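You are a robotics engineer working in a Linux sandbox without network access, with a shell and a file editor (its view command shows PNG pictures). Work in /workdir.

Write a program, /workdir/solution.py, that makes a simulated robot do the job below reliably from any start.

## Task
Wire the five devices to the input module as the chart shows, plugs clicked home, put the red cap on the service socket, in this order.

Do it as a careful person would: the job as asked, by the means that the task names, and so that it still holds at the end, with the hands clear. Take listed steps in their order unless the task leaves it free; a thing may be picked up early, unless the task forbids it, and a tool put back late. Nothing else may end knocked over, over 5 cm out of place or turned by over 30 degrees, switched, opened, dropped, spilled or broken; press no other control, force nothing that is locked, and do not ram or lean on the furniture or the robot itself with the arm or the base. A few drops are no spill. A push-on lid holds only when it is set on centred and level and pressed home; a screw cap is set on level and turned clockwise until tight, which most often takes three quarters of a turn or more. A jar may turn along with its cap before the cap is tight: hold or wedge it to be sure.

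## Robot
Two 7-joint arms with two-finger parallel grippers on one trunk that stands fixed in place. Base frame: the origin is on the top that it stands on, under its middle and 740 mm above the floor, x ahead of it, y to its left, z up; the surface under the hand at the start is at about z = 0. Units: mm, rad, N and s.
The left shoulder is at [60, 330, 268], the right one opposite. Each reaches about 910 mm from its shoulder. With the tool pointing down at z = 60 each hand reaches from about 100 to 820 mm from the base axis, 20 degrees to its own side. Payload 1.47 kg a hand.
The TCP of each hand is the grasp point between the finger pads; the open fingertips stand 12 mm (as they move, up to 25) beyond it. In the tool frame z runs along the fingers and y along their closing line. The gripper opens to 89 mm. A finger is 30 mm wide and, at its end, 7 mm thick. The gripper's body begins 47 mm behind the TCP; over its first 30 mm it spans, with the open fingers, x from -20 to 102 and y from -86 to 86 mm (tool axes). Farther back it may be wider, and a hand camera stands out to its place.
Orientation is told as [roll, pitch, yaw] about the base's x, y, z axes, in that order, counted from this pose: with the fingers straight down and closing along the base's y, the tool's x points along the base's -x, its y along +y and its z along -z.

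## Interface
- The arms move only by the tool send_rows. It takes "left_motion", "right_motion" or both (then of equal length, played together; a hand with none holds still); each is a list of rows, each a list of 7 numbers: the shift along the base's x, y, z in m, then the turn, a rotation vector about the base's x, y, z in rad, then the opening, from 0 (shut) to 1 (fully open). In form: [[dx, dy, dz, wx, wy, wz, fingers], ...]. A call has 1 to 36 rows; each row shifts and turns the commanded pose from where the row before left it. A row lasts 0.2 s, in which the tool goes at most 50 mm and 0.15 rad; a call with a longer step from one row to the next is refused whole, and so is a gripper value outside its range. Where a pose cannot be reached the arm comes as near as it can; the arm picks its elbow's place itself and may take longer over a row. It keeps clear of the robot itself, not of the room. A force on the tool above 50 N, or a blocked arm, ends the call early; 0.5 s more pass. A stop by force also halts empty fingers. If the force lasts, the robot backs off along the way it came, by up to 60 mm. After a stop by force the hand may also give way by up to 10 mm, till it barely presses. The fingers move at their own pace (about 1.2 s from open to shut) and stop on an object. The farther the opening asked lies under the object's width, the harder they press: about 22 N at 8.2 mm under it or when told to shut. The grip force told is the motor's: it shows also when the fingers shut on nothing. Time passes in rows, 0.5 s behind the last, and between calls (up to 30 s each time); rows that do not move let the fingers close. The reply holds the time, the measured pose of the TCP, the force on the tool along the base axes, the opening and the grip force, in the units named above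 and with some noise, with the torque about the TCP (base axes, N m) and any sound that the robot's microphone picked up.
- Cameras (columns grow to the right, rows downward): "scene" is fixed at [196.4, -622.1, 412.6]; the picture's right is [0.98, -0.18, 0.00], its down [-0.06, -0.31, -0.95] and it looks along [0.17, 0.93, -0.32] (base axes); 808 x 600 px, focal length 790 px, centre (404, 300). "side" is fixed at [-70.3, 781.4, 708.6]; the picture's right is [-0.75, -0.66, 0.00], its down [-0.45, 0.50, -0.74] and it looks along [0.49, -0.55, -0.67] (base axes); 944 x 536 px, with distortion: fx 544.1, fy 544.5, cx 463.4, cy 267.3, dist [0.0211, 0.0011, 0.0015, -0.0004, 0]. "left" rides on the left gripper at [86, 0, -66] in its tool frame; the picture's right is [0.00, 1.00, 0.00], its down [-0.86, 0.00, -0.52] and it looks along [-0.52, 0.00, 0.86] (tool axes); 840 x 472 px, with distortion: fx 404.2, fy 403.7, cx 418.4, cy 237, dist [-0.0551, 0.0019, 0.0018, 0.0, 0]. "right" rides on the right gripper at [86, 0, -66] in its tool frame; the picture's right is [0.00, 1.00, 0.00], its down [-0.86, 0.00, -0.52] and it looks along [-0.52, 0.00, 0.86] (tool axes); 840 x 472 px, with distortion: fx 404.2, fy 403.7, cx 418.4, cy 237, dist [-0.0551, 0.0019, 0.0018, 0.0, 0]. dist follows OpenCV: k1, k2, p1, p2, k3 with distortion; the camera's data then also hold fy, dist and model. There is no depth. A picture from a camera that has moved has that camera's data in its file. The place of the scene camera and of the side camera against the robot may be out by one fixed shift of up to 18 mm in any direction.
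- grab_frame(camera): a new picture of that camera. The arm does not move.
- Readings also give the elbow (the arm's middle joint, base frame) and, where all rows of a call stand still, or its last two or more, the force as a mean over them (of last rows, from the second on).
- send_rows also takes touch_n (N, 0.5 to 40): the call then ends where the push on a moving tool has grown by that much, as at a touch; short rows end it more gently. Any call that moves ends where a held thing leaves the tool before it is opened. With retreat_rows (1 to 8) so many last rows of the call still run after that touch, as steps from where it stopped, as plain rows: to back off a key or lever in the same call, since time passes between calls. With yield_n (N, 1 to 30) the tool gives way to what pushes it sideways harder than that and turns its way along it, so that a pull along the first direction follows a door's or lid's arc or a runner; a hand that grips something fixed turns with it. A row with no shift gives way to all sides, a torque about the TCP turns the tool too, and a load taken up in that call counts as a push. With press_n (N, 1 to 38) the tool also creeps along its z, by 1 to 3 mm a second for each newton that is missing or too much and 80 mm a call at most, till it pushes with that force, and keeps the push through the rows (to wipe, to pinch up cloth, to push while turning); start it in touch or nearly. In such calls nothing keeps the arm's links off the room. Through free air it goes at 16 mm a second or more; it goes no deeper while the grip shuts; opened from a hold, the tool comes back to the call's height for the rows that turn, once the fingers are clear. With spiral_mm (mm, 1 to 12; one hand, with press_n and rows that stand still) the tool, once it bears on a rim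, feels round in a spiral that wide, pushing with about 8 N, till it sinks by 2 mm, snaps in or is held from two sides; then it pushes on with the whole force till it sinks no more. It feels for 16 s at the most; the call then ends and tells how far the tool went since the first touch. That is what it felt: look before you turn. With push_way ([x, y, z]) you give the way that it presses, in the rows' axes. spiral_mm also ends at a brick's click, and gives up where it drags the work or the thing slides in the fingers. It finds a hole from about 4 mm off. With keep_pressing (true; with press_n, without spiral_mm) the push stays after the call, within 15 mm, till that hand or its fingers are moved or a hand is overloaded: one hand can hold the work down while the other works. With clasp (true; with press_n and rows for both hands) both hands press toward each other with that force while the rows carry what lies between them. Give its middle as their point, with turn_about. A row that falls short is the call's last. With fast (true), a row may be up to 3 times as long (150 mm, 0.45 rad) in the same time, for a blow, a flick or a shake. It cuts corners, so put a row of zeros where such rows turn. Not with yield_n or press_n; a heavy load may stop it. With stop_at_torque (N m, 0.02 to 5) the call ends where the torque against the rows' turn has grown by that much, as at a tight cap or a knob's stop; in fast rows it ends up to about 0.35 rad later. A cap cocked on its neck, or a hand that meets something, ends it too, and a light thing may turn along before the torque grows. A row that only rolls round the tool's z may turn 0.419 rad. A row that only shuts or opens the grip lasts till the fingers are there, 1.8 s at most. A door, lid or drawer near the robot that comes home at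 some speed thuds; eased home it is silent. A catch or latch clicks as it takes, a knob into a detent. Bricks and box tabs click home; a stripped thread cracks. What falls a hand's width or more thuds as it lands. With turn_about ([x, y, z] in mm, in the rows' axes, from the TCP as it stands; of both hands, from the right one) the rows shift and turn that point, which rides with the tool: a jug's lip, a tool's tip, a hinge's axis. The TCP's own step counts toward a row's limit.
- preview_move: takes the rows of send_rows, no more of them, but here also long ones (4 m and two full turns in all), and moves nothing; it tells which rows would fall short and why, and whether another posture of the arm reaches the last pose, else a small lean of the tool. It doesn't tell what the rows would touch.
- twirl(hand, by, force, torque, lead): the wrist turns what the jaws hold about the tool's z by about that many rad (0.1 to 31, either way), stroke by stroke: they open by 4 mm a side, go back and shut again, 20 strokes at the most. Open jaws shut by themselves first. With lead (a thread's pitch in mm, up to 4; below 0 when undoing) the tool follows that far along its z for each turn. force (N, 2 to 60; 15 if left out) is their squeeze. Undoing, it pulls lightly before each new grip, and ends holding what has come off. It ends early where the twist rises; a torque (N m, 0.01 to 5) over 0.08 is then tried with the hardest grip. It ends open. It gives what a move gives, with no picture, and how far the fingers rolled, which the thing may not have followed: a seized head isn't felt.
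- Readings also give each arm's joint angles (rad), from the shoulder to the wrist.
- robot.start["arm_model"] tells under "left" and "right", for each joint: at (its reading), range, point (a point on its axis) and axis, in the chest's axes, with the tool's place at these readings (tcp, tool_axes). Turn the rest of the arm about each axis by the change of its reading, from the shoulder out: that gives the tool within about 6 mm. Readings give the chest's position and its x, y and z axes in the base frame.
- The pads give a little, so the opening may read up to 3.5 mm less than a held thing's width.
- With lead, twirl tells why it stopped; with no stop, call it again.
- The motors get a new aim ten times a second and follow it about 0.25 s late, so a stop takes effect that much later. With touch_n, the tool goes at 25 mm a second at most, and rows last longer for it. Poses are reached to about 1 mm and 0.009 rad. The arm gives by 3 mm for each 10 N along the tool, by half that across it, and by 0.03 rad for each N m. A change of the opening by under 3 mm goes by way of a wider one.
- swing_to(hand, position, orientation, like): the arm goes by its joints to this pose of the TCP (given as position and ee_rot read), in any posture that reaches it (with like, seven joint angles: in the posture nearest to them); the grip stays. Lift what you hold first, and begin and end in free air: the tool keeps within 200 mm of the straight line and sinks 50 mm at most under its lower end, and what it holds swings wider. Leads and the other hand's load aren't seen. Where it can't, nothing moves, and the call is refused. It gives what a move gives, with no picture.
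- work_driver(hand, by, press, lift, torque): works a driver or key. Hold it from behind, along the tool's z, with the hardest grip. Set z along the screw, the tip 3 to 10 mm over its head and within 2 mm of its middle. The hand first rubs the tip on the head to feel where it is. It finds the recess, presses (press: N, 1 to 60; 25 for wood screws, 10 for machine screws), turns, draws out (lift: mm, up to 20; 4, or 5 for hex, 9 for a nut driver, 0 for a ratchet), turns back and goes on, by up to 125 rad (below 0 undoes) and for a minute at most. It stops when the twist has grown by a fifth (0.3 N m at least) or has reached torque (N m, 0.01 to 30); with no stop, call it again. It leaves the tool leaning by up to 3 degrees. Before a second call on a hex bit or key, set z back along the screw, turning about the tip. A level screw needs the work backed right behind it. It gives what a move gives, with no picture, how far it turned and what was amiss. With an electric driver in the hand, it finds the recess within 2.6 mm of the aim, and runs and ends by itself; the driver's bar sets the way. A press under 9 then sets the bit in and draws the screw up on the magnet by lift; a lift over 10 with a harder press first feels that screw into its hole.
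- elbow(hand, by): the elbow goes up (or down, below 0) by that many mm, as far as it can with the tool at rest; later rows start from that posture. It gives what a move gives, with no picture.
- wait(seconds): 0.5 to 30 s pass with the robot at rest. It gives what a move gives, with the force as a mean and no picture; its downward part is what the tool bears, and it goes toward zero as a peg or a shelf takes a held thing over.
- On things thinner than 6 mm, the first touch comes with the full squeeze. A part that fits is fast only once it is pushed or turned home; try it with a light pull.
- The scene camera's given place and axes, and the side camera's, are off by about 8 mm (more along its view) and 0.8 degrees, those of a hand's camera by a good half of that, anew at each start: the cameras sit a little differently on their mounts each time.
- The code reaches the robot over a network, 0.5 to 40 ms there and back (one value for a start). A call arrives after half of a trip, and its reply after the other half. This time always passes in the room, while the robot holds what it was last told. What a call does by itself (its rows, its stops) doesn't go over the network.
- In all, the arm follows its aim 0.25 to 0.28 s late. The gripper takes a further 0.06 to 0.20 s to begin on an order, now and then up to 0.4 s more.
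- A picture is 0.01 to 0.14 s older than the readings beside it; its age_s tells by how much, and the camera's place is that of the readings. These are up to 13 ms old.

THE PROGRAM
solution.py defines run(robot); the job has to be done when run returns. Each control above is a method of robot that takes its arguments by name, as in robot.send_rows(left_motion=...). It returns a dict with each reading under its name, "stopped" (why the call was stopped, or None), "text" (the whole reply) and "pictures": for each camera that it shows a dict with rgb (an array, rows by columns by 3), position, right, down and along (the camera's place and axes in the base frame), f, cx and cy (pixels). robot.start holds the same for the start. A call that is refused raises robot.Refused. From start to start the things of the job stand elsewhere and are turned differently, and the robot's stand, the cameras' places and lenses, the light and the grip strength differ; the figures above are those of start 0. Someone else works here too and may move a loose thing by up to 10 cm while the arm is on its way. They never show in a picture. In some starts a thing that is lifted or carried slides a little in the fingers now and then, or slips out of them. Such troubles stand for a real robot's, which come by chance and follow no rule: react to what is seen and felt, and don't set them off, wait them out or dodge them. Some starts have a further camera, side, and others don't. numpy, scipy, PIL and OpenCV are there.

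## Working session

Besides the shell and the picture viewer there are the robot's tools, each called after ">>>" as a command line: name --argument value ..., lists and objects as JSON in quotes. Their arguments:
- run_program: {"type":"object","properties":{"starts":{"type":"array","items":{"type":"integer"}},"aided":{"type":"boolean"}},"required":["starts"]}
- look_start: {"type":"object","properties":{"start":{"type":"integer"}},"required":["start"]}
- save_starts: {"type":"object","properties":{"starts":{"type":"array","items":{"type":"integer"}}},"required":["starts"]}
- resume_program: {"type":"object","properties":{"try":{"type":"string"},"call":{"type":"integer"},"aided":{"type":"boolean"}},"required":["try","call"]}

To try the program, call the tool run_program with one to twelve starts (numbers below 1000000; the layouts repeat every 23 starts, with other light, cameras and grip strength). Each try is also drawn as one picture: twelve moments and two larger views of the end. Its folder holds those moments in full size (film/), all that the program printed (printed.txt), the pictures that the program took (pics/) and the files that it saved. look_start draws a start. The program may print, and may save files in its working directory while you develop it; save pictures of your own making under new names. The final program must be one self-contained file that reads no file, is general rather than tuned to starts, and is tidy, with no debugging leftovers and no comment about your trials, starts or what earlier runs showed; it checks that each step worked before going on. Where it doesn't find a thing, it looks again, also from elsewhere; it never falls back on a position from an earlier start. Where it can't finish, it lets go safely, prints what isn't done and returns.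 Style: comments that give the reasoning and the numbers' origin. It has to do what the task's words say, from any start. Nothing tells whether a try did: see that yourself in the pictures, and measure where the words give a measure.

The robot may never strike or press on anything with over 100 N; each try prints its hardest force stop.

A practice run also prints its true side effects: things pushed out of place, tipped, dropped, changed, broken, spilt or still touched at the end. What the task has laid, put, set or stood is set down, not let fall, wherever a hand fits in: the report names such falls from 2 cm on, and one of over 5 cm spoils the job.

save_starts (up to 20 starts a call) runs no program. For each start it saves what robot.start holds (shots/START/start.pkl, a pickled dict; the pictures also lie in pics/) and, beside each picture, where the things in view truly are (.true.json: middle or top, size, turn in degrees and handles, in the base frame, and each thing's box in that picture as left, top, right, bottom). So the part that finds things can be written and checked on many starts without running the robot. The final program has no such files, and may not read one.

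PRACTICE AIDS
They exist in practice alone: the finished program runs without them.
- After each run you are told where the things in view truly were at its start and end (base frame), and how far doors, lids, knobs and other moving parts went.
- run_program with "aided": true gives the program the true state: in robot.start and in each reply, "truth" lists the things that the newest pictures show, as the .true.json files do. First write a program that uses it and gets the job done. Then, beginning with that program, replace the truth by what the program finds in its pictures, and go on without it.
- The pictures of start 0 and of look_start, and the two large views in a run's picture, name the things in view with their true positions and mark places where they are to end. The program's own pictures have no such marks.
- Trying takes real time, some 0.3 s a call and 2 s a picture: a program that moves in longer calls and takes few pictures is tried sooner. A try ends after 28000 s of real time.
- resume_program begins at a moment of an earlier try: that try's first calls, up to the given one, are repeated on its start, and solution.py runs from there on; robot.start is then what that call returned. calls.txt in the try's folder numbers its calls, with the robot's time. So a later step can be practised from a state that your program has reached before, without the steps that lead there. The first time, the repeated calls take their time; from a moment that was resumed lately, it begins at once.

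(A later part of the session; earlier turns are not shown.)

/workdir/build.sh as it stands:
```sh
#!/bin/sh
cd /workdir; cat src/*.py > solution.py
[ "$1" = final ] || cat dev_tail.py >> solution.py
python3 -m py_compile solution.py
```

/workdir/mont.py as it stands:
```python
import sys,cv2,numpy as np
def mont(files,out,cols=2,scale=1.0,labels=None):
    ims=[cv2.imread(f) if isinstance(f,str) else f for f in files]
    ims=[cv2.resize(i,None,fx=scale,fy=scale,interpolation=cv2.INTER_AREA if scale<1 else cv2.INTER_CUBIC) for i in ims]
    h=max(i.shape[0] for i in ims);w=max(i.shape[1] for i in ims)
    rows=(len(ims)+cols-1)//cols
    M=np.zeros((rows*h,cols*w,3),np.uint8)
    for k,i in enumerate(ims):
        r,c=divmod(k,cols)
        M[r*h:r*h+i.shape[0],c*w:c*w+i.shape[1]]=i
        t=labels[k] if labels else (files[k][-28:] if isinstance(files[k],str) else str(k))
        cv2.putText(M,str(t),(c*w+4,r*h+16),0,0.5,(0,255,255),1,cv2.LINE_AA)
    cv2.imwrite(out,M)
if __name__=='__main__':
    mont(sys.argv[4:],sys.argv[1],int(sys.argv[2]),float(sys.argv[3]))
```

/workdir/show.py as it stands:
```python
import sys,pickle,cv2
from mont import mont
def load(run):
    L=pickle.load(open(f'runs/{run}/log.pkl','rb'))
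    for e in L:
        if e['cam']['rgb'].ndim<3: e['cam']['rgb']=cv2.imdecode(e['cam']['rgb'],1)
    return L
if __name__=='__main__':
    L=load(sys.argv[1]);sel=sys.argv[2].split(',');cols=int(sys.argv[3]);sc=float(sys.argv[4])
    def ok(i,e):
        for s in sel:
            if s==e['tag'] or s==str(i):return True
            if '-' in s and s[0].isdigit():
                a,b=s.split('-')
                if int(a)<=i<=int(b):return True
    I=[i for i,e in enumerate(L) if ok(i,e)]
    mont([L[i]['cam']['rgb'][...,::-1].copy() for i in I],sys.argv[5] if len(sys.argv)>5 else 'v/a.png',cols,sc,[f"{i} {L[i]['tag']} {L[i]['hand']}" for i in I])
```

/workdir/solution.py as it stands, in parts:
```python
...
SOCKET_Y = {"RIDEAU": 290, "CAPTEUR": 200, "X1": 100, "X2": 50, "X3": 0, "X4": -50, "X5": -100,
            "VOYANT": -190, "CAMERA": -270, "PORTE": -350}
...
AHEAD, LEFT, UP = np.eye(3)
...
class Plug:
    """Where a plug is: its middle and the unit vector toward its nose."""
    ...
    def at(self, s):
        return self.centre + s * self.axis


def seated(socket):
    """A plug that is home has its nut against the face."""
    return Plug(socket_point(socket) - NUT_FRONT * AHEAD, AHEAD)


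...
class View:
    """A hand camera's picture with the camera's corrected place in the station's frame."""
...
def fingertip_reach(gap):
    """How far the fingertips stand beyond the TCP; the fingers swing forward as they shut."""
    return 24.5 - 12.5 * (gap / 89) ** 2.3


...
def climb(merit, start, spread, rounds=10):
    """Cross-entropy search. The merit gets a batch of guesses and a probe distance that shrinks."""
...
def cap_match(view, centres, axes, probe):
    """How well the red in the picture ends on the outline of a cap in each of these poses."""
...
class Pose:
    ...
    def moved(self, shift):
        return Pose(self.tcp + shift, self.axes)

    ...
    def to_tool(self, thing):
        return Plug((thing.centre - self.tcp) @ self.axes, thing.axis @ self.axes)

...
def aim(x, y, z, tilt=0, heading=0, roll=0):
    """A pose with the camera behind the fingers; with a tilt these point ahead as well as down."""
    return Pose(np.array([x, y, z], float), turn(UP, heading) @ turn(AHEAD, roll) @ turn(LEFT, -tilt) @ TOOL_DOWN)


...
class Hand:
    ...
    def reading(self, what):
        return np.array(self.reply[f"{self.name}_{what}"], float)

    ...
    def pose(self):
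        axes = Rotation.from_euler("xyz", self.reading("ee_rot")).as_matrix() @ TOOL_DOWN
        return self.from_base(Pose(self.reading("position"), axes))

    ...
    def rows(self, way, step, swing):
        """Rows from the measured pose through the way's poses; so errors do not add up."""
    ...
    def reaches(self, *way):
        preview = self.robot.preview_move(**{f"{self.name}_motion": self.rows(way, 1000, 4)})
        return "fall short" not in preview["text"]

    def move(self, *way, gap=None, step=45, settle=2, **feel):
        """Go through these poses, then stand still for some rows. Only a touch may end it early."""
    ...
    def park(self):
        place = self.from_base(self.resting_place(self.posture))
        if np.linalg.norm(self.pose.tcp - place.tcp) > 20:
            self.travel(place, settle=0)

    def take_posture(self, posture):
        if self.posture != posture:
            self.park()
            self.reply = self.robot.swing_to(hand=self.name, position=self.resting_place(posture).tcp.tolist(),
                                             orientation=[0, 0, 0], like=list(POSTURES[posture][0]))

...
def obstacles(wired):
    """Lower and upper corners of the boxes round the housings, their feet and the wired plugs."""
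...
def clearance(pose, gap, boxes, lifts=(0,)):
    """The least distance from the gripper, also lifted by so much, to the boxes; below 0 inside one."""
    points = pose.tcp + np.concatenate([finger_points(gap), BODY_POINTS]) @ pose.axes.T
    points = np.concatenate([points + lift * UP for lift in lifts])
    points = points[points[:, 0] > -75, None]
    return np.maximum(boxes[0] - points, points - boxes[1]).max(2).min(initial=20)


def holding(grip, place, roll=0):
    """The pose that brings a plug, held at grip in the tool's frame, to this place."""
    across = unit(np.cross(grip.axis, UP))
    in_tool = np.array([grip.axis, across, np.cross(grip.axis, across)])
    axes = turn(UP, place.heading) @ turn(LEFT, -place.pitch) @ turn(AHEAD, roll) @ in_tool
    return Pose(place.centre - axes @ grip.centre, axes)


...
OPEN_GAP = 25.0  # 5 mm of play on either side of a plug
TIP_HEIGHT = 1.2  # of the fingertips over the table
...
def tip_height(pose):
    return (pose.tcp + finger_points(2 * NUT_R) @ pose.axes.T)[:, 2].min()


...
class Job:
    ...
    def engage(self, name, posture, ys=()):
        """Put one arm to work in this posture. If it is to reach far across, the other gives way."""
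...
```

>>> run_program --starts '[1,4]' --aided true

```text
start 1: the program ran to its end; ended at 129 s after 96 calls; force stops 0; side effects: none; picture: runs/009_start1/film.png
truly, at the start (base frame, mm): yellow lead middle [241.0, 303.0, 3.0]; yellow plug middle [337.0, 384.0, 8.0], turned -71.0 degrees; yellow plug middle [366.0, 301.0, 8.0], turned -71.0 degrees; orange lead middle [236.0, 200.0, 6.0]; orange plug middle [363.0, 212.0, 8.0], turned -98.0 degrees; orange plug middle [337.0, 139.0, 8.0], turned -107.0 degrees; purple lead middle [247.0, 193.0, 3.0]; purple plug middle [351.0, 253.0, 8.0], turned -81.0 degrees; purple plug middle [375.0, 167.0, 8.0], turned -86.0 degrees; black lead middle [201.0, 77.0, 3.0]; black plug middle [325.0, 59.0, 8.0], turned -117.0 degrees; black plug middle [283.0, -15.0, 8.0], turned -121.0 degrees; blue lead middle [242.0, -196.0, 3.0]; blue plug middle [358.0, -150.0, 8.0], turned -89.0 degrees; blue plug middle [360.0, -238.0, 8.0], turned -89.0 degrees; service socket middle [452.0, 100.0, 90.0], turned -90.0 degrees
truly, at the end (base frame, mm): yellow lead middle [241.0, 303.0, 3.0]; yellow plug middle [337.0, 384.0, 8.0], turned -71.0 degrees; yellow plug middle [366.0, 301.0, 8.0], turned -71.0 degrees; orange lead middle [236.0, 200.0, 6.0]; orange plug middle [363.0, 212.0, 8.0], turned -98.0 degrees; orange plug middle [337.0, 139.0, 8.0], turned -107.0 degrees; purple lead middle [247.0, 193.0, 3.0]; purple plug middle [351.0, 253.0, 8.0], turned -81.0 degrees; purple plug middle [375.0, 167.0, 8.0], turned -86.0 degrees; black lead middle [201.0, 77.0, 3.0]; black plug middle [325.0, 59.0, 8.0], turned -117.0 degrees; black plug middle [283.0, -15.0, 8.0], turned -121.0 degrees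; blue lead middle [242.0, -196.0, 3.0]; blue plug middle [358.0, -150.0, 8.0], turned -89.0 degrees; blue plug middle [360.0, -238.0, 8.0], turned -89.0 degrees; service socket middle [452.0, 100.0, 90.0], turned -90.0 degrees
cal right [ -0.3  -0.5   5.7   0.2   0.1  -0.4 429.1 100.2  -0.6   0.1]
cap (-9,-452,-9 h0 p90 s0.95)
cpu 6

start 4: the program ran to its end; ended at 126 s after 96 calls; force stops 0; side effects: none; picture: runs/009_start4/film.png
truly, at the start (base frame, mm): yellow lead middle [259.0, 285.0, 3.0]; yellow plug middle [373.0, 335.0, 8.0], turned -87.0 degrees; yellow plug middle [378.0, 247.0, 8.0], turned -87.0 degrees; orange lead middle [225.0, -5.0, 4.0]; orange plug middle [346.0, 19.0, 8.0], turned -99.0 degrees; orange plug middle [334.0, -70.0, 8.0], turned -100.0 degrees; purple lead middle [254.0, 29.0, 3.0]; purple plug middle [371.0, 71.0, 8.0], turned -91.0 degrees; purple plug middle [371.0, -18.0, 8.0], turned -92.0 degrees; black lead middle [198.0, -119.0, 3.0]; black plug middle [323.0, -116.0, 8.0], turned -109.0 degrees; black plug middle [294.0, -199.0, 8.0], turned -109.0 degrees; blue lead middle [241.0, -307.0, 3.0]; blue plug middle [359.0, -268.0, 8.0], turned -92.0 degrees; blue plug middle [356.0, -356.0, 8.0], turned -92.0 degrees; service socket middle [452.0, 0.0, 90.0], turned -90.0 degrees
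truly, at the end (base frame, mm): yellow lead middle [259.0, 285.0, 3.0]; yellow plug middle [373.0, 335.0, 8.0], turned -87.0 degrees; yellow plug middle [378.0, 247.0, 8.0], turned -87.0 degrees; orange lead middle [225.0, -5.0, 4.0]; orange plug middle [346.0, 19.0, 8.0], turned -99.0 degrees; orange plug middle [334.0, -70.0, 8.0], turned -100.0 degrees; purple lead middle [254.0, 29.0, 3.0]; purple plug middle [371.0, 71.0, 8.0], turned -91.0 degrees; purple plug middle [371.0, -18.0, 8.0], turned -92.0 degrees; black lead middle [198.0, -119.0, 3.0]; black plug middle [323.0, -116.0, 8.0], turned -109.0 degrees; black plug middle [294.0, -199.0, 8.0], turned -109.0 degrees; blue lead middle [241.0, -307.0, 3.0]; blue plug middle [359.0, -268.0, 8.0], turned -92.0 degrees; blue plug middle [356.0, -356.0, 8.0], turned -92.0 degrees; service socket middle [452.0, 0.0, 90.0], turned -90.0 degrees
cal right [  1.7   5.   -5.8   0.1   0.   -0.3 430.6   0.3  -0.8   0. ]
cap (-95,-312,7 h0 p90 s0.70)
cpu 5
```

```bash
cd /workdir && grep -v '^   pic' runs/009_start1/detail.txt | tail -n +9 | sed -e 's/the force on the tool changed by as much as was asked.*/TOUCH/' | cut -c1-160; echo; awk '/put_cap_on/{p=1} p' runs/009_start4/detail.txt | sed -e 's/the force on the tool changed by as much as was asked.*/TOUCH/' | cut -c1-160; python3 show.py 009_start1 5-15 3 0.62 v/a.png; python3 show.py 009_start4 7-15 3 0.62 v/b.png
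```

```text
   r 19.6 [-101.7 -102.3  120.7] e [-1.7 -2.3  0.7] f [ 0.3 -1.   0.2] o 20.2  
d [14.5 34.6 13.9] n 3  err [-1.2  1.4 -0.6] rot [0. 0. 0.]
d [-14.5 -34.6 -13.9] n 3  err [ 0.   1.7 -0.2] rot [-0.   0.   0.1]
d [-31.6  22.   10.8] n 3  err [ 0.1  1.8 -0.4] rot [-0.   0.   0.1]
d [ 31.6 -22.  -10.8] n 3  err [-0.4  2.4 -0.9] rot [0. 0. 0.]
d [-24.7  26.7  16.7] n 3  err [-0.5  2.4 -1.3] rot [0. 0. 0.]
d [ 24.7 -26.7 -16.7] n 3  err [-1.3  3.8 -2.9] rot [0. 0. 0.]
d [18.9  1.8 35.2] n 3  err [-0.7  3.8 -1.3] rot [ 0.1 -0.1  0. ]
d [-18.9  -1.8 -35.2] n 3  err [-2.6  2.6 -1. ] rot [ 0.1 -0.1  0. ]
d [0. 0. 0.] n 1  err [-2.5  2.6 -1. ] rot [ 0.1 -0.1  0. ]
d [-8.2 -1.8 -5.4] n 3  err [-0.9  2.2 -0.6] rot [ 0.1 -0.1  0. ]
d [8.2 1.8 5.4] n 3  err [-1.   2.3 -1.3] rot [ 0.1 -0.1  0. ]
d [ 9.   0.6 -4.4] n 3  err [-0.2  1.8 -1.7] rot [ 0.1 -0.1  0. ]
d [-9.  -0.6  4.4] n 3  err [ 0.3  2.4 -1.5] rot [ 0.1 -0.1  0. ]
d [-9.5 -3.1  0.1] n 3  err [ 0.3  1.9 -1. ] rot [ 0.1 -0.1  0. ]
d [ 9.5  3.1 -0.1] n 3  err [ 0.1  1.7 -1. ] rot [ 0.1 -0.1  0. ]
d [-1.7  7.8  6.1] n 3  err [-0.1  1.8  0. ] rot [ 0.1 -0.1  0. ]
d [ 1.7 -7.8 -6.1] n 3  err [-0.4  2.8 -0.7] rot [ 0.1 -0.1  0. ]
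d [0. 0. 0.] n 1  err [-0.5  2.8 -0.6] rot [ 0.1 -0.1  0. ]
d [-2.5 -1.7 -0.2] n 3  err [-0.   2.7 -1.5] rot [ 0.1 -0.1  0. ]
d [2.5 1.7 0.2] n 3  err [ 0.1  2.1 -1. ] rot [ 0.1 -0.1  0. ]
d [-2.4  1.2  1.3] n 3  err [0.7 2.3 0.3] rot [ 0.1 -0.1  0. ]
d [ 2.4 -1.2 -1.3] n 3  err [-0.1  3.1 -0.8] rot [ 0.1 -0.1  0. ]
d [ 2.6 -1.4 -0.5] n 3  err [ 0.2  1.6 -0.1] rot [ 0.1 -0.1  0. ]
d [-2.6  1.4  0.5] n 3  err [-0.1  2.7 -0.9] rot [ 0.1 -0.1  0. ]
d [2.7 0.9 0.9] n 3  err [ 0.3  2.6 -2. ] rot [ 0.1 -0.1  0. ]
d [-2.7 -0.9 -0.9] n 3  err [ 0.2  2.7 -0.9] rot [ 0.1 -0.1  0. ]
d [0. 0. 0.] n 1  err [ 0.2  2.7 -0.9] rot [ 0.1 -0.1  0. ]
d [-0.3 -1.   0.1] n 3  err [-0.3  2.5 -1.2] rot [ 0.1 -0.1  0. ]
d [ 0.3  1.  -0.1] n 3  err [ 0.1  2.5 -1.7] rot [ 0.1 -0.1  0. ]
d [ 0.1 -0.9 -0.5] n 3  err [-0.8  2.1 -2.3] rot [ 0.1 -0.1  0. ]
d [-0.1  0.9  0.5] n 3  err [-0.9  2.3 -0.5] rot [ 0.1 -0.1  0. ]
d [-0.1 -1.  -0.1] n 3  err [ 0.6  2.4 -0.6] rot [ 0.1 -0.1  0. ]
d [0.1 1.  0.1] n 3  err [ 0.3  1.5 -1.7] rot [ 0.1 -0.   0. ]
d [ 0.2  0.1 -1. ] n 3  err [ 0.   1.3 -0.5] rot [ 0.1 -0.1  0. ]
d [-0.2 -0.1  1. ] n 3  err [ 0.2  1.4 -1.5] rot [ 0.1 -0.1  0. ]
d [0. 0. 0.] n 1  err [ 0.2  1.4 -1.5] rot [ 0.1 -0.1  0. ]
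d [ 0. 10.  0.] n 2  err [ 0.2  1.2 -0.9] rot [ 0.1 -0.1  0. ]
d [ 0. 10.  0.] n 2  err [ 1.1  1.9 -1.4] rot [ 0.1 -0.1  0. ]
d [ 0. 10.  0.] n 2  err [ 0.1  3.5 -1.7] rot [ 0.1 -0.   0. ]
d [ 0. 10.  0.] n 2  err [ 0.6  3.  -1.9] rot [ 0.1 -0.   0. ]
d [ 0. 10.  0.] n 2  err [ 0.4  3.  -1.9] rot [ 0.2 -0.1 -0. ]
d [ 0. 10.  0.] n 2  err [ 0.7  3.2 -1. ] rot [ 0.1 -0.  -0. ]
d [  0. -10.   0.] n 3 {'touch_n': 20} err [ 0.5  2.1 -0.3] rot [ 0.1 -0.1 -0. ]
d [  0. -10.   0.] n 3 {'touch_n': 20} err [ 0.8  1.9 -0.3] rot [ 0.1 -0.1 -0. ]
d [  0. -10.   0.] n 3 {'touch_n': 20} err [-0.3  3.2 -0.3] rot [ 0.1 -0.1 -0. ]
d [  0. -10.   0.] n 3 {'touch_n': 20} err [-0.4  2.4 -0.3] rot [ 0.1 -0.1 -0. ]
d [  0. -10.   0.] n 3 {'touch_n': 20} err [-0.1  3.   0.2] rot [ 0.1 -0.1 -0. ]
d [  0. -10.   0.] n 3 {'touch_n': 20} err [-0.3  3.5  0.2] rot [ 0.1 -0.1 -0. ]
d [ 0.  0. -1.] n 1  err [-0.2  3.5  0. ] rot [ 0.1 -0.  -0. ]
d [ 0.  0. -1.] n 1  err [ 0.   2.6 -1.2] rot [ 0.1 -0.  -0. ]
d [ 0.  0. -1.] n 1  err [-0.1  2.6 -0.2] rot [ 0.1 -0.1 -0. ]
d [ 0.  0. -1.] n 1  err [-0.9  2.4 -1.6] rot [ 0.1 -0.1 -0. ]
d [ 0.  0. -1.] n 1  err [-0.9  2.5 -0.5] rot [ 0.1 -0.1 -0. ]
   r 98.1 [-129.3 -301.4  237.4] e [ 0.7 -1.4  2.4] f [-0.1 -0.4  0.5] o 24.0  
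   r 99.7 [-133.2 -398.7  233. ] e [-3.2  1.3 -2. ] f [0.7 0.2 0. ] o 24.0  
>> put_cap_on 
>> pick_cap 
>> look_over 
   r 101.7 [ -74.1 -417.5  173.1] e [ 0.9 -0.7 -1.9] f [-0.  -0.3 -0.2] o 88.8  
   r 103.1 [ -72.9 -489.1  176.2] e [ 2.1 -2.3  1.2] f [-0.4  0.3  0.4] o 88.8  
   r 106.6 [ -20.4 -441.6   80.1] e [-2.   1.9  1. ] f [ 1.2  0.1 -0.1] o 32.4  
   r 109.4 [ -16.  -441.8   26.5] e [ 1.4  1.8 -0.6] f [-0.7 -0.5  0.3] o 32.4 {'touch_n': 4} 
   r 110.8 [ -16.  -441.7   26.5] e  f [-0.  -1.   0.2] o 18.5  
   r 117.4 [ 24.4  -2.1 140.7] e [ 1.  -2.1 -0.8] f [0.3 0.3 0.1] o 18.8  
   r 119.0 [ 22.7   0.3 124.7] e [-0.7  0.3  0.2] f [-0.6 -0.3 -0.2] o 18.8  
   r 121.2 [ 25.3   0.  111. ] e [1.9 0.  5.5] f [ 0.1 -3.7  8.5] o 18.8 {'touch_n': 20} 
   r 122.2 [ 25.1  -0.3 111.1] e [-0.2  0.8 -2.5] f [2.6 0.2 4.1] o 18.8  
   r 123.7 [ 25.1  -0.5 111. ] e  f [-0.8  0.5 -0.4] o 32.4  
   r 125.0 [ 10.6  -0.1 172.3] e [-4.3  0.6 -3.7] f [-0.8  0.   0.6] o 32.4  
   r 126.8 [-17.8   1.2 130.6] e [2.2 1.2 0.6] f [-0.1 -0.2  0.7] o 32.4  
   r 128.6 [-41.1  58.9 130.5] e [-1.1 -1.1  0.5] f [ 0.2  1.  -0.3] o 32.4  

>> put_cap_on 
>> pick_cap 
>> look_over 
   r 100.8 [ -94.7 -348.3  176.3] e [ 0.6 -1.5  1.3] f [-0.  -0.7 -0.1] o 88.8  
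   pic 7 look_over
   r 102.2 [ -95.1 -275.6  173.9] e [ 0.2  1.2 -1.1] f [-0.3  0.6  0.6] o 88.8  
   pic 8 look_over
   r 104.8 [ -94.  -312.6   79.7] e [ 1.3 -0.6  0.6] f [-0.2  0.4  0.4] o 31.6  
   pic 9 pick_cap
   r 107.6 [ -96.2 -310.3   27.1] e [-1.2  1.6  0. ] f [0.7 0.2 0.3] o 31.6 {'touch_n': 4} 
   r 109.0 [ -96.2 -310.3   27.1] e  f [-0.1  0.1  0.7] o 18.9  
   r 114.5 [ 21.   -0.3 144. ] e [ 0.2 -0.3  1.9] f [ 0.   0.1 -0.2] o 18.9  
   pic 10 put_cap_on
   r 116.2 [ 21.1  -0.7 123.6] e [ 0.3 -0.7 -1.5] f [-0.1 -0.2 -1.4] o 18.9  
   pic 11 put_cap_on
   r 118.2 [ 21.3  -0.5 112.1] e [ 0.5 -0.5  6. ] f [-5.3 -6.6 14.7] o 18.9 {'touch_n': 20} ['heard: snap']
   pic 12 put_cap_on
   r 119.2 [ 21.2  -0.6 112. ] e [ 1.5  1.9 -4.6] f [3.7 2.4 1.7] o 18.9  
   r 120.7 [ 21.2  -0.6 112. ] e  f [ 0.2 -0.  -0.7] o 32.1  
   r 122.0 [  9.9  -2.  175. ] e [-1.1 -1.2 -2. ] f [-0.7 -0.3 -0.7] o 32.1  
   r 123.7 [-20.8   1.6 128.9] e [-0.8  1.6 -1.1] f [ 0.9  0.2 -0.2] o 32.1  
   pic 13 put_cap_on
   r 125.5 [-39.5  59.3 132.4] e [ 0.5 -0.7  2.4] f [ 0.5 -0.2 -0.6] o 32.1  
   pic 14 put_cap_on
```

View /workdir/v/b.png

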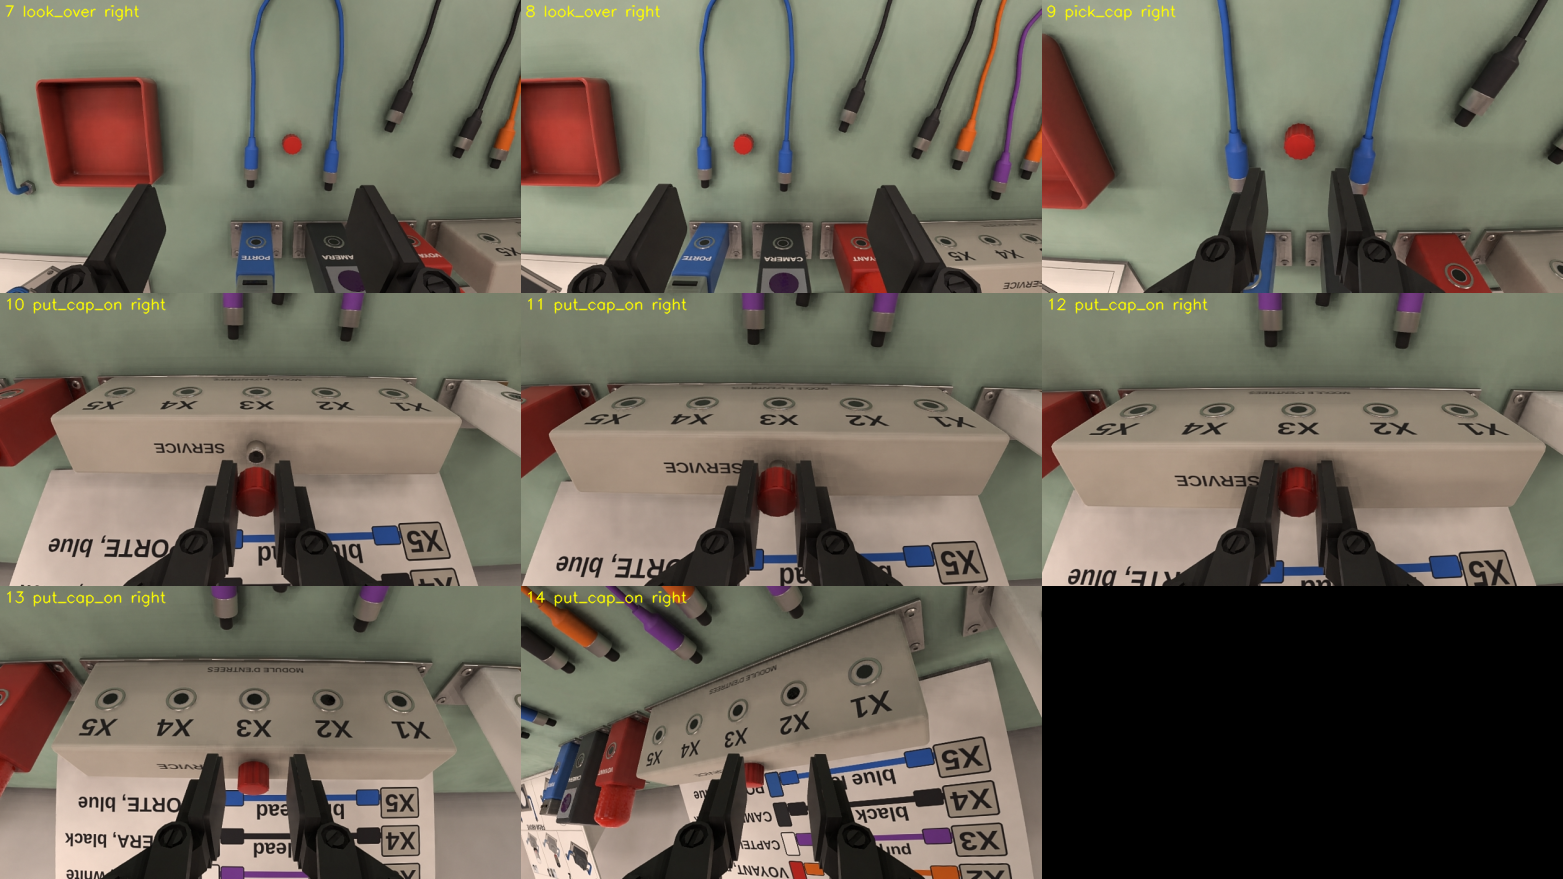

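View /workdir/v/a.png

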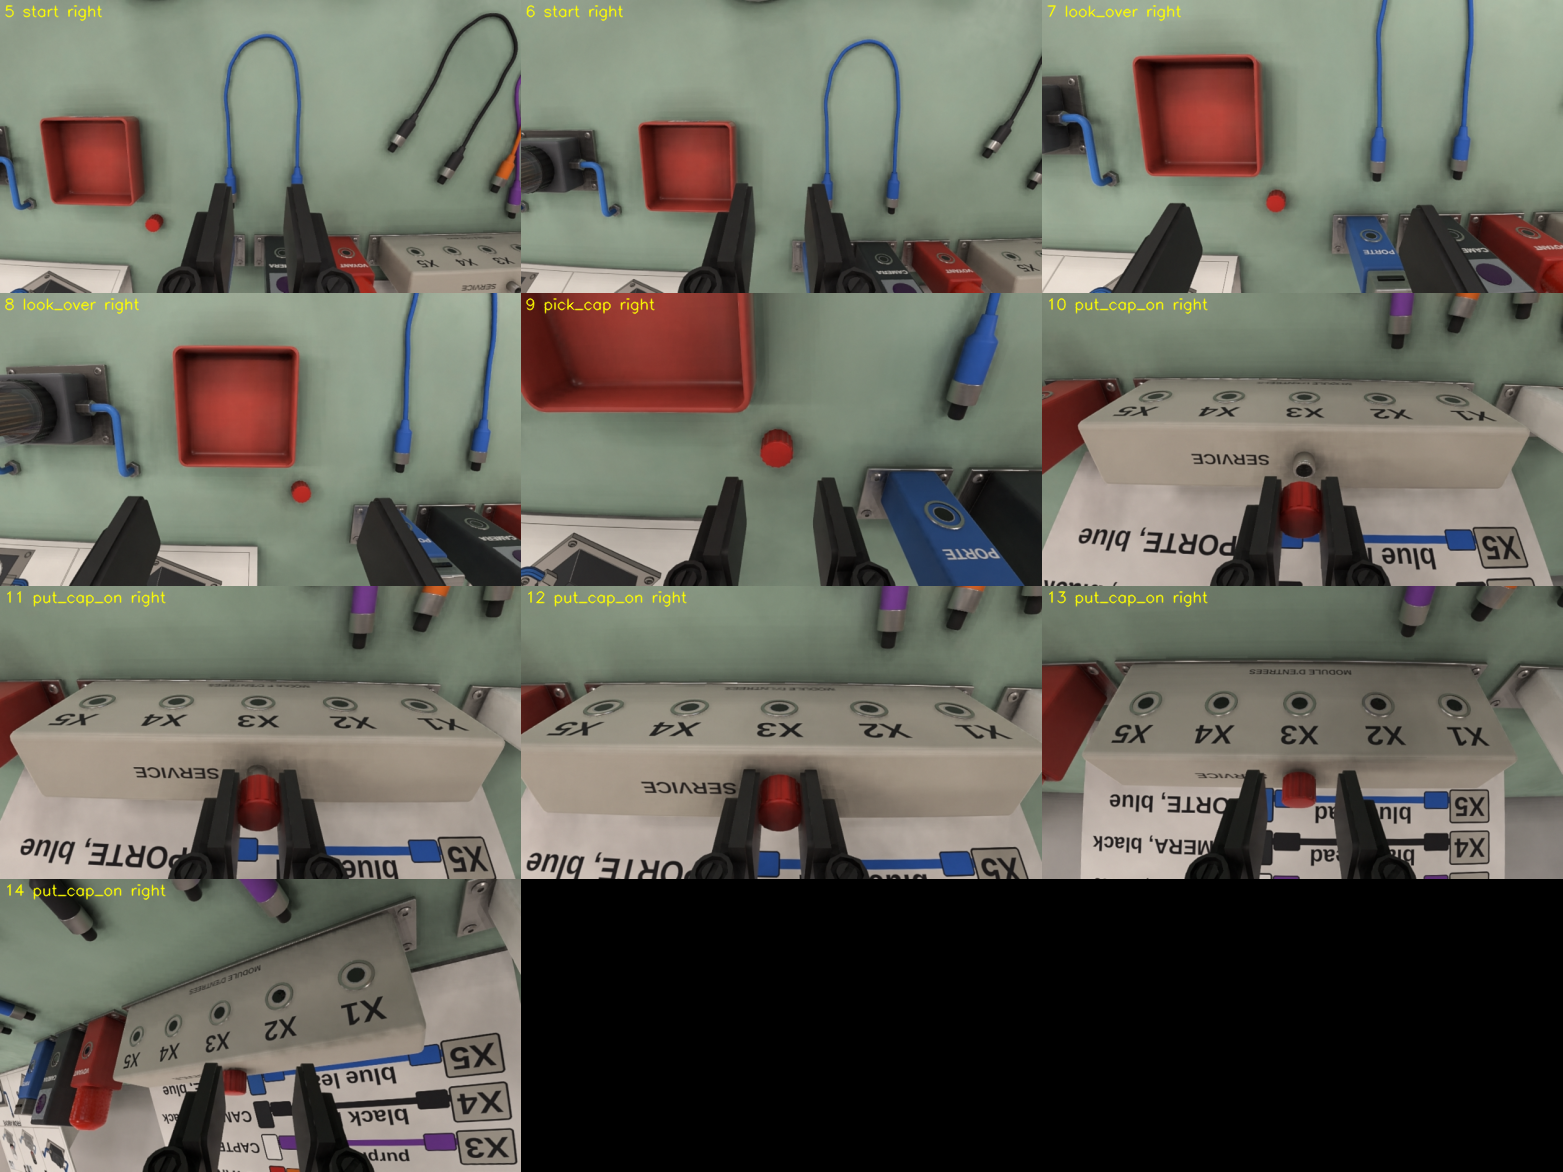

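```bash
cd /workdir && ./build.sh final && cat > t_cap.py <<'EOF'
import solution as S, numpy as np
from solution import *
from show import load
np.set_printoptions(precision=1, suppress=True, linewidth=200)
def V(e): return View(e['cam'], e['opening'], e['cal'])
for run,g in (('009_start1',(-17,-444,7)),('009_start4',(-95,-312,7))):
    L=load(run)
    for name,idx,guess in (('table',(7,8,9),g),('on',(13,),(22,0,93)),('held',(10,),None),('held',(11,),None),('held',(12,),None)):
        vs=[V(L[i]) for i in idx]
        best=[]
        if guess is None: guess=L[idx[0]]['p']-(0,0,19.5)
        for R in (8,8.5,9,9.5,10):
            for H in (12,13,14,15,16,17):
                S.CAP_R,S.CAP_HEIGHT=R,H
                if name=='table': 
                    m=lambda c,p: np.mean([cap_match(v,np.c_[c,np.full(len(c),H/2)],np.tile(UP,(len(c),1)),p) for v in vs],0)
                    c=climb(m,guess[:2],(2,2))
                elif name=='on':
                    m=lambda c,p: np.mean([cap_match(v,np.c_[np.full(len(c),22),c],np.tile(UP,(len(c),1)),p) for v in vs],0)
                    c=climb(m,guess[1:],(2,2))
                else:
                    m=lambda c,p: np.mean([cap_match(v,np.c_[c,np.full(len(c),guess[2])],np.tile(UP,(len(c),1)),p) for v in vs],0)
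                    c=climb(m,guess[:2],(2,2))
                best.append((round(float(m(c[None],0.6)[0]),2),R,H,c))
        best.sort(key=lambda b:-b[0]);print(run,name,best[:3], L[idx[0]]['p'])
EOF
python3 t_cap.py; python3 - <<'EOF'
import cv2,numpy as np
from show import load
ims=[]
for run in ('009_start1','009_start4'):
    L=load(run)
    for i,(x,y) in ((9,(415,245)),(10,(420,335)),(12,(420,335)),(13,(412,318))):
        ims.append(cv2.resize(L[i]['cam']['rgb'][y-65:y+65,x-65:x+65,::-1],None,fx=3,fy=3,interpolation=cv2.INTER_CUBIC))
cv2.imwrite('v/a.png',np.vstack([np.hstack(ims[:4]),np.hstack(ims[4:])]))
EOF
```

```text
009_start1 table [(0.76, 9.5, 15, array([ -18.6, -443.6])), (0.75, 9, 16, array([ -18.9, -443.4])), (0.75, 9.5, 14, array([ -18.3, -443.5]))] [ -74.1 -417.5  173.1]
009_start1 on [(0.82, 9, 15, array([ 0.1, 95. ])), (0.81, 9.5, 14, array([ 0.1, 95.2])), (0.77, 8.5, 16, array([ 0.2, 94.9]))] [-17.8   1.2 130.6]
009_start1 held [(0.83, 10, 14, array([24.3, -1.5])), (0.82, 9.5, 16, array([24.3, -1.3])), (0.82, 10, 15, array([24.5, -1.5]))] [ 24.4  -2.1 140.7]
009_start1 held [(0.86, 9.5, 16, array([22.5,  1.1])), (0.83, 10, 15, array([22.6,  0.9])), (0.82, 9.5, 17, array([22.6,  1. ]))] [ 22.7   0.3 124.7]
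009_start1 held [(0.86, 9.5, 16, array([25.5,  0.3])), (0.85, 10, 15, array([25.8,  0.2])), (0.84, 9.5, 17, array([25.6,  0.3]))] [ 25.3   0.  111. ]
009_start4 table [(0.71, 9, 17, array([ -95. , -311.9])), (0.71, 9.5, 15, array([ -94.7, -311.9])), (0.7, 9.5, 16, array([ -94.9, -311.9]))] [ -94.7 -348.3  176.3]
009_start4 on [(0.86, 9.5, 14, array([-0.2, 94.2])), (0.81, 9.5, 15, array([-0.2, 94.3])), (0.8, 9, 15, array([-0.2, 94.1]))] [-20.8   1.6 128.9]
009_start4 held [(0.8, 9.5, 15, array([22.7,  0.2])), (0.78, 9, 16, array([22.6,  0.2])), (0.78, 10, 13, array([23. ,  0.2]))] [ 21.   -0.3 144. ]
009_start4 held [(0.8, 9, 16, array([22.7, -0.3])), (0.79, 9, 17, array([22.8, -0.3])), (0.79, 9.5, 15, array([22.9, -0.3]))] [ 21.1  -0.7 123.6]
009_start4 held [(0.84, 9, 17, array([23.4, -0.1])), (0.84, 9.5, 15, array([23.5, -0.1])), (0.81, 9.5, 16, array([23.4, -0.1]))] [ 21.3  -0.5 112.1]
```

View /workdir/v/a.png

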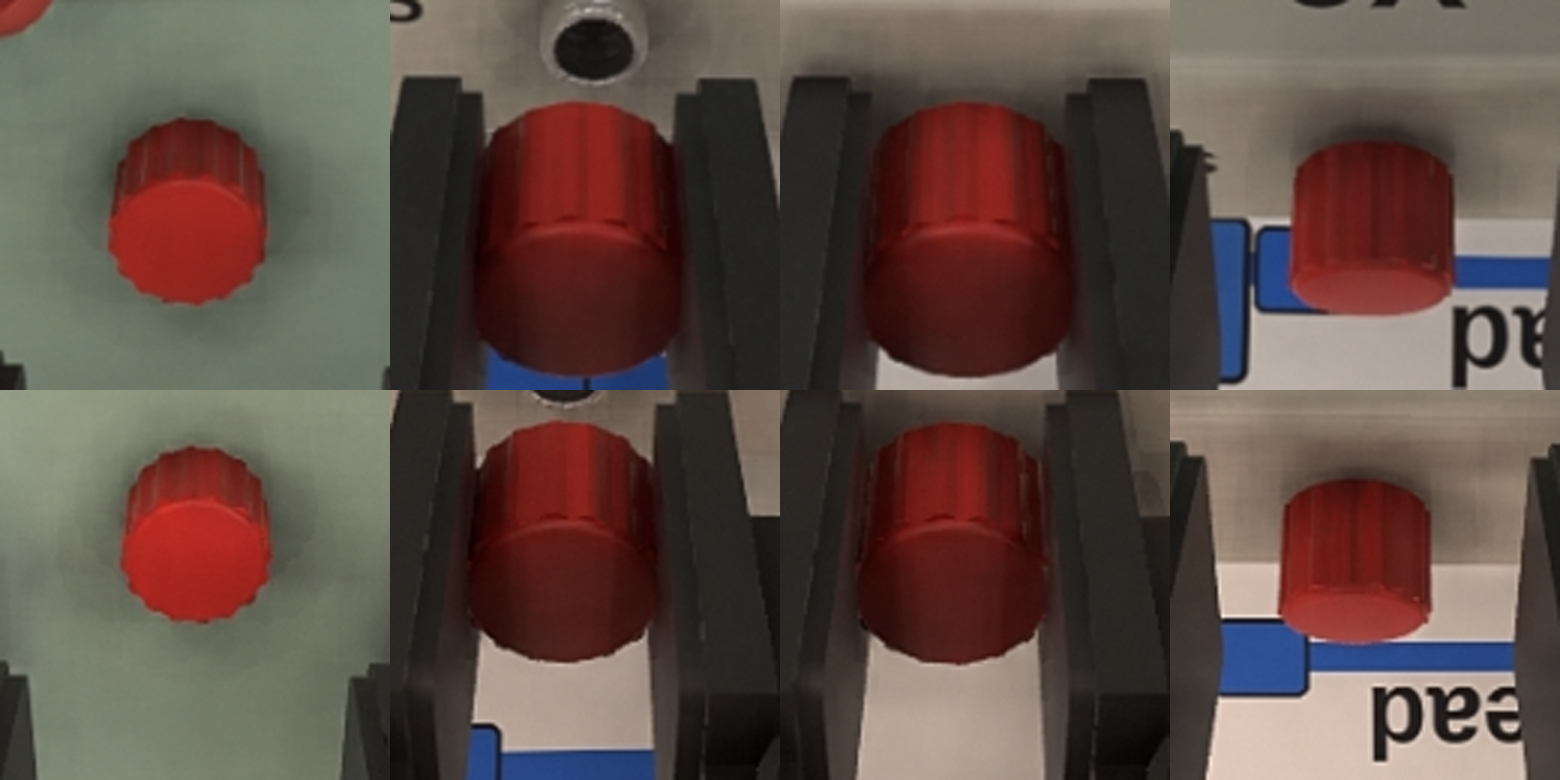

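```bash
cd /workdir && cat > t_cap.py <<'EOF'
import solution as S, numpy as np
from solution import *
from show import load
np.set_printoptions(precision=1, suppress=True, linewidth=200)
def V(e): return View(e['cam'], e['opening'], e['cal'])
for run,g in (('009_start1',(-17,-444,7)),('009_start4',(-95,-312,7))):
    L=load(run)
    for name,idx,guess in (('table',(7,8,9),g),('table',(7,8),g),('table',(9,),g),('on',(13,),(22,0,93)),('held',(10,),None),('held',(11,),None),('held',(12,),None)):
        vs=[V(L[i]) for i in idx]
        out=[]
        if guess is None: guess=L[idx[0]]['p']-(0,0,19.5)
        for R,H in ((9.3,15),(9.3,15.5)):
            S.CAP_R,S.CAP_HEIGHT=R,H
            m=lambda c,p: np.mean([cap_match(v,c,np.tile(UP,(len(c),1)),p) for v in vs],0)
            c=climb(m,guess,(3,2,3),14)
            out.append((round(float(m(c[None],0.6)[0]),2),c-(L[idx[0]]['p'] if name=='held' else 0)))
        print(run,name,idx,out, vs[0].tcp-L[idx[0]]['p'])
EOF
python3 t_cap.py; grep -c . runs/009_start1/calls.txt; tail -14 runs/009_start1/calls.txt | cut -c1-200
```

```text
009_start1 table (7, 8, 9) [(0.8, array([ -19.4, -443.5,    9. ])), (0.78, array([ -19.1, -443.5,    8.4]))] [-1.4  0.7  0.8]
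009_start1 table (7, 8) [(0.74, array([ -19.5, -443.5,    9.1])), (0.71, array([ -19.3, -443.5,    8.8]))] [-1.4  0.7  0.8]
009_start1 table (9,) [(0.92, array([ -20.2, -443.6,    9.9])), (0.91, array([ -19.6, -443.6,    8.9]))] [-1.2  0.6  0.5]
009_start1 on (13,) [(0.83, array([23.6,  0.1, 94.5])), (0.82, array([25.6,  0.1, 93.7]))] [-1.5  0.5  0.1]
009_start1 held (10,) [(0.84, array([ -3.7,   0.6, -16. ])), (0.83, array([ -2.9,   0.7, -16.7]))] [-1.5  0.8  0.6]
009_start1 held (11,) [(0.87, array([ -3.7,   0.7, -16.2])), (0.87, array([ -3. ,   0.7, -16.8]))] [-1.6  0.9  0.5]
009_start1 held (12,) [(0.88, array([ -3.5,   0.2, -15.7])), (0.87, array([ -2.8,   0.2, -16.4]))] [-1.1  0.3  0.4]
009_start4 table (7, 8, 9) [(0.75, array([ -95.4, -311.9,    9.5])), (0.76, array([ -95.3, -311.9,    9.2]))] [0.4 0.6 0.7]
009_start4 table (7, 8) [(0.73, array([ -95.7, -311.9,   11.3])), (0.72, array([ -95.6, -311.9,   11.1]))] [0.4 0.6 0.7]
009_start4 table (9,) [(0.92, array([ -96.4, -311.9,   10.7])), (0.91, array([ -95.8, -311.9,    9.6]))] [0.5 0.5 0.3]
009_start4 on (13,) [(0.85, array([22.3, -0.2, 94. ])), (0.82, array([24.8, -0.2, 92.8]))] [0.5 0.4 0.4]
009_start4 held (10,) [(0.8, array([  0.5,   0.5, -18.2])), (0.8, array([  1.2,   0.4, -18.9]))] [0.5 0.3 0.2]
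009_start4 held (11,) [(0.79, array([  0.6,   0.4, -18.2])), (0.79, array([  1.4,   0.4, -19. ]))] [0.6 0.4 0.3]
009_start4 held (12,) [(0.84, array([  0.7,   0.5, -18. ])), (0.84, array([  1.3,   0.4, -18.6]))] [0.7 0.4 0.5]
96
83 110.8 s send_rows
84 117.4 s send_rows
85 117.4 s grab_frame
86 119.0 s send_rows
87 119.0 s grab_frame
88 121.2 s send_rows
89 121.2 s grab_frame
90 122.2 s send_rows
91 123.7 s send_rows
92 125.0 s send_rows
93 126.8 s send_rows
94 126.8 s grab_frame
95 128.6 s send_rows
96 128.6 s grab_frame
```

```bash
cd /workdir && python3 show.py 008_start0 19,21,22,23,25,26,27,29,30 3 0.55; cat > t_clear.py <<'EOF'
from solution import *
np.set_printoptions(precision=1, suppress=True, linewidth=200)
for sock in ('RIDEAU','CAPTEUR','X1','VOYANT','CAMERA','PORTE'):
  for tilt in (0,8,15,22):
    row=[]
    for s in (-4,-9):
        pl=Plug(np.array([0,0,7.5]),AHEAD); pose=aim(*pl.at(s),tilt); pose=pose.moved((8-fingertip_reach(15))*pose.axes[:,2]); pose = pose.moved(min(tip_height(pose) - TIP_HEIGHT, 0) / -pose.axes[2, 2] * pose.axes[:, 2])
        g=pose.to_tool(pl)
        row.append(np.array([clearance(holding(g,seated(sock),r),OPEN_GAP,obstacles(set(SOCKET_Y)-{sock}),(0,25)) for r in (0,-15,-22,-30,-38,15,30)]))
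    print(sock,tilt,*row)
EOF
python3 t_clear.py
```

```text
RIDEAU 0 [-18.  -17.3  -5.2  -3.5  -3.5 -17.3  -3.5] [-18.  -17.3  -5.2   1.5   1.5 -17.3   1.5]
RIDEAU 8 [-18.  -15.   -2.4   6.1   6.1 -15.    2.8] [-15.3 -15.   -2.4  11.1  11.1 -15.    4.1]
RIDEAU 15 [-6.8 -6.8  0.4  6.5  6.5 -6.8  6.5] [-1.8 -1.8  0.4 11.5 11.5 -1.8  8.2]
RIDEAU 22 [7.5 7.5 7.5 7.5 7.5 7.5 7.5] [12.5 12.5 12.5 12.5 12.5 12.5 12.5]
CAPTEUR 0 [ -3.5  -3.5  -6.6 -17.1 -16.9  -3.5  -3.5] [  1.5   1.5  -6.6 -17.1 -16.9   1.5   1.5]
CAPTEUR 8 [  6.1   6.1  -9.8 -15.  -16.7   6.1   6.1] [ 11.1   7.4  -8.1 -11.7 -13.5  11.1  11.1]
CAPTEUR 15 [ 6.5  6.5 -0.  -5.1 -6.8  6.5  6.5] [11.5  9.4  2.6 -1.8 -1.8 11.5 11.5]
CAPTEUR 22 [7.5 7.5 7.5 7.5 5.4 7.5 7.5] [12.5 12.5 12.5 12.5  6.9 12.5 12.5]
X1 0 [ 6.5  6.5 -0.1 -3.5 -3.5  6.5 -3.5] [11.5  9.3  1.5  1.5 -2.5  8.8  0.4]
X1 8 [ 6.1  6.1  6.1  6.1 -1.3  6.1  1. ] [11.1 11.1 11.1  8.9 -1.3 11.1  1.9]
X1 15 [ 6.5  6.5  6.5  6.5 -1.   6.5  2.5] [11.5 11.5 11.5  8.2 -1.  11.5  2.6]
X1 22 [7.5 7.5 7.5 7.5 7.5 7.5 1.4] [12.5 12.5 12.5 12.5 10.7 12.3  1.8]
VOYANT 0 [-3.5 -3.5 -3.5 -3.5 -3.5 -3.5 -5.4] [ 1.5  1.5  1.5  1.5  1.5  1.5 -5.4]
VOYANT 8 [6.1 6.1 6.1 6.1 5.1 6.1 0.2] [11.   7.5  8.3  9.8  5.1  7.5  1.1]
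VOYANT 15 [6.5 6.5 6.5 6.5 5.2 6.5 5.2] [11.5 11.5 11.5 11.5  5.2 11.5  7.5]
VOYANT 22 [7.5 7.5 7.5 7.5 5.4 7.5 7.5] [12.5 12.5 12.5 12.5  6.9 12.5 12.1]
CAMERA 0 [ -3.5  -3.5  -3.5  -9.6 -18.8  -3.5  -3.5] [  1.5   1.5   0.7  -9.6 -18.8   1.5   1.5]
CAMERA 8 [  6.1   6.1  -2.5 -12.7 -15.7   6.1   6.1] [ 11.1   8.7  -2.5 -12.7 -15.3  11.1  11.1]
CAMERA 15 [ 6.5  6.5  2.4 -6.8 -6.8  6.5  6.5] [11.5  8.2  2.4 -1.8 -1.8 11.5 11.5]
CAMERA 22 [7.5 7.5 7.5 7.5 4.3 7.5 7.5] [12.5 12.5 12.5 12.1  4.3 12.5 12.1]
PORTE 0 [  1.   -3.5  -3.5  -5.4 -15.7  -0.2   1.1] [  1.5   1.5   1.5  -5.4 -15.7   1.5   1.5]
PORTE 8 [ 6.1  6.1  6.1  0.2 -9.9  6.1  6.1] [11.1 11.1  9.2  1.1 -8.7 11.1 11.1]
PORTE 15 [ 6.5  6.5  6.5  5.2 -4.   6.5  6.5] [11.5 11.5 11.5  7.5 -1.8 11.5 11.5]
PORTE 22 [7.5 7.5 7.5 7.5 4.3 7.5 7.5] [12.5 12.5 12.5 12.1  4.3 12.5 12.5]
```

View /workdir/v/a.png

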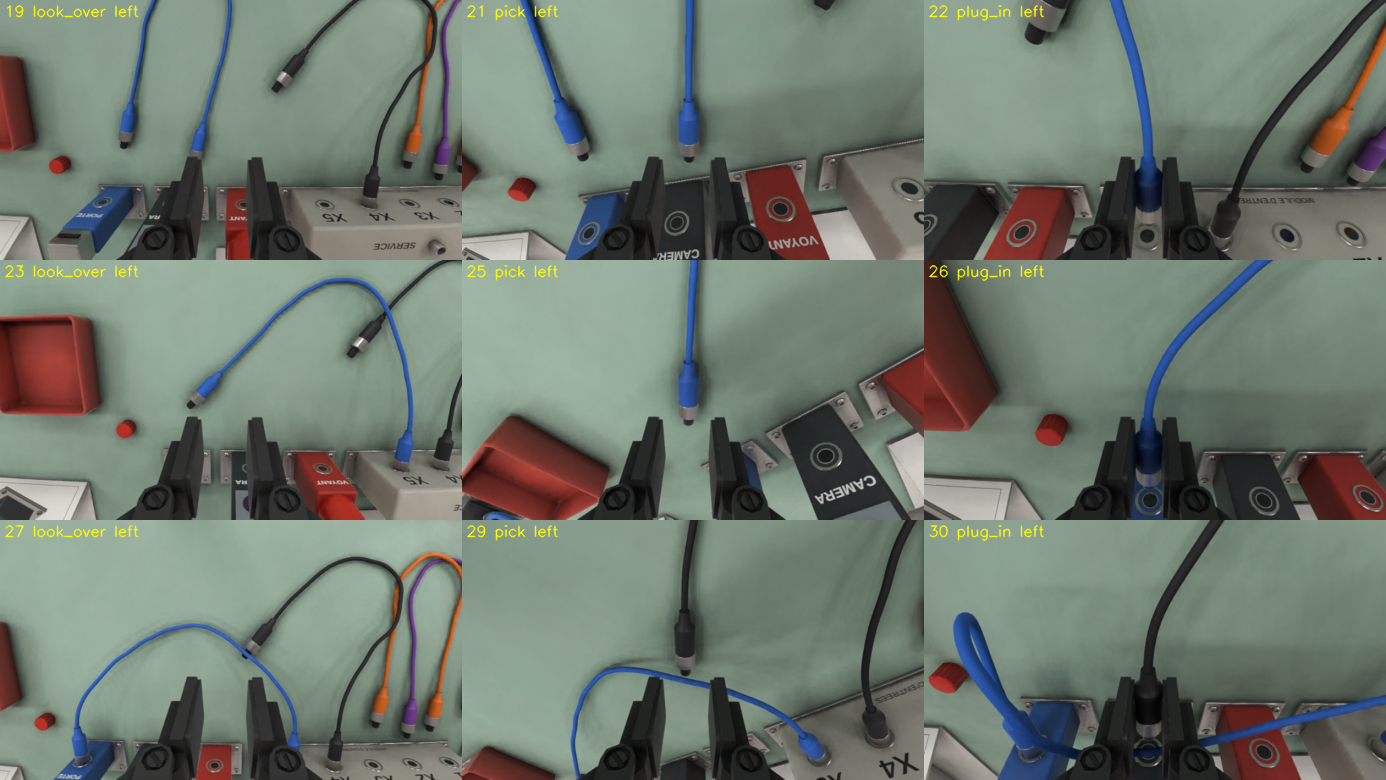

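```bash
cd /workdir && cat > exp1.py <<'EOF'

def _run(robot):
    job = Job(robot)
    for h in job.hands.values(): h.park()
    for name in ('left','right'):
        print(name, [(round(j['range'][0],2), round(j['range'][1],2)) for j in robot.start['arm_model'][name]['joints']] if 'joints' in robot.start['arm_model'][name] else robot.start['arm_model'][name].keys())
    job.engage('left', 'inward'); job.hands['right'].take_posture('outward'); hand = job.hand
    for y in (-130, -176, -200, -230):
        print('L', y, [(h, int(hand.reaches(aim(345, y, 175, 0, h), aim(404, y, 80, 0, h), aim(404, y, 27, 0, h), aim(345, y, 85, 0, h), aim(345, 250, 85), aim(452, 250, 150), aim(452, 250, 110)))) for h in (-60, -30, 0, 30)])
    hand.move(aim(345, -130, 175), aim(404, -176, 80)); print(hand.reading('joint angles').round(2).tolist(), hand.reading('elbow'))
    hand.park(); hand.take_posture('outward')
    job.engage('right', 'inward'); hand = job.hand
    for y in (150, 200, 250, 280):
        print('R', y, [(h, int(hand.reaches(aim(345, -176, 175), aim(404, -176, 27), aim(345, -176, 85), aim(345, y-100, 85, 0, h), aim(400, y-50, 150, 0, h), aim(452, y, 150, 0, h), aim(452, y, 110, 0, h)))) for h in (-30, 0, 30, 60)],
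          [(h, int(hand.reaches(aim(345, -176, 175), aim(404, -176, 27), aim(345, -176, 85), aim(345, y, 85, 0, h), aim(345, y, 150, 0, h), aim(452, y, 150, 0, h), aim(452, y, 110, 0, h)))) for h in (-30, 0, 30, 60)])
    print(robot.preview_move(right_motion=hand.rows([aim(300, 250, 175, -18)], 1000, 4))['text'][:600])
    hand.move(aim(345, 130, 175), aim(404, 176, 180)); print(hand.reading('joint angles').round(2).tolist(), hand.reading('elbow'))
    hand.park(); print(hand.reading('joint angles').round(2).tolist(), hand.reading('elbow'))
EOF
cat src/*.py dev_tail.py exp1.py > solution.py; python3 -m py_compile solution.py
```

```text
(no output)
```

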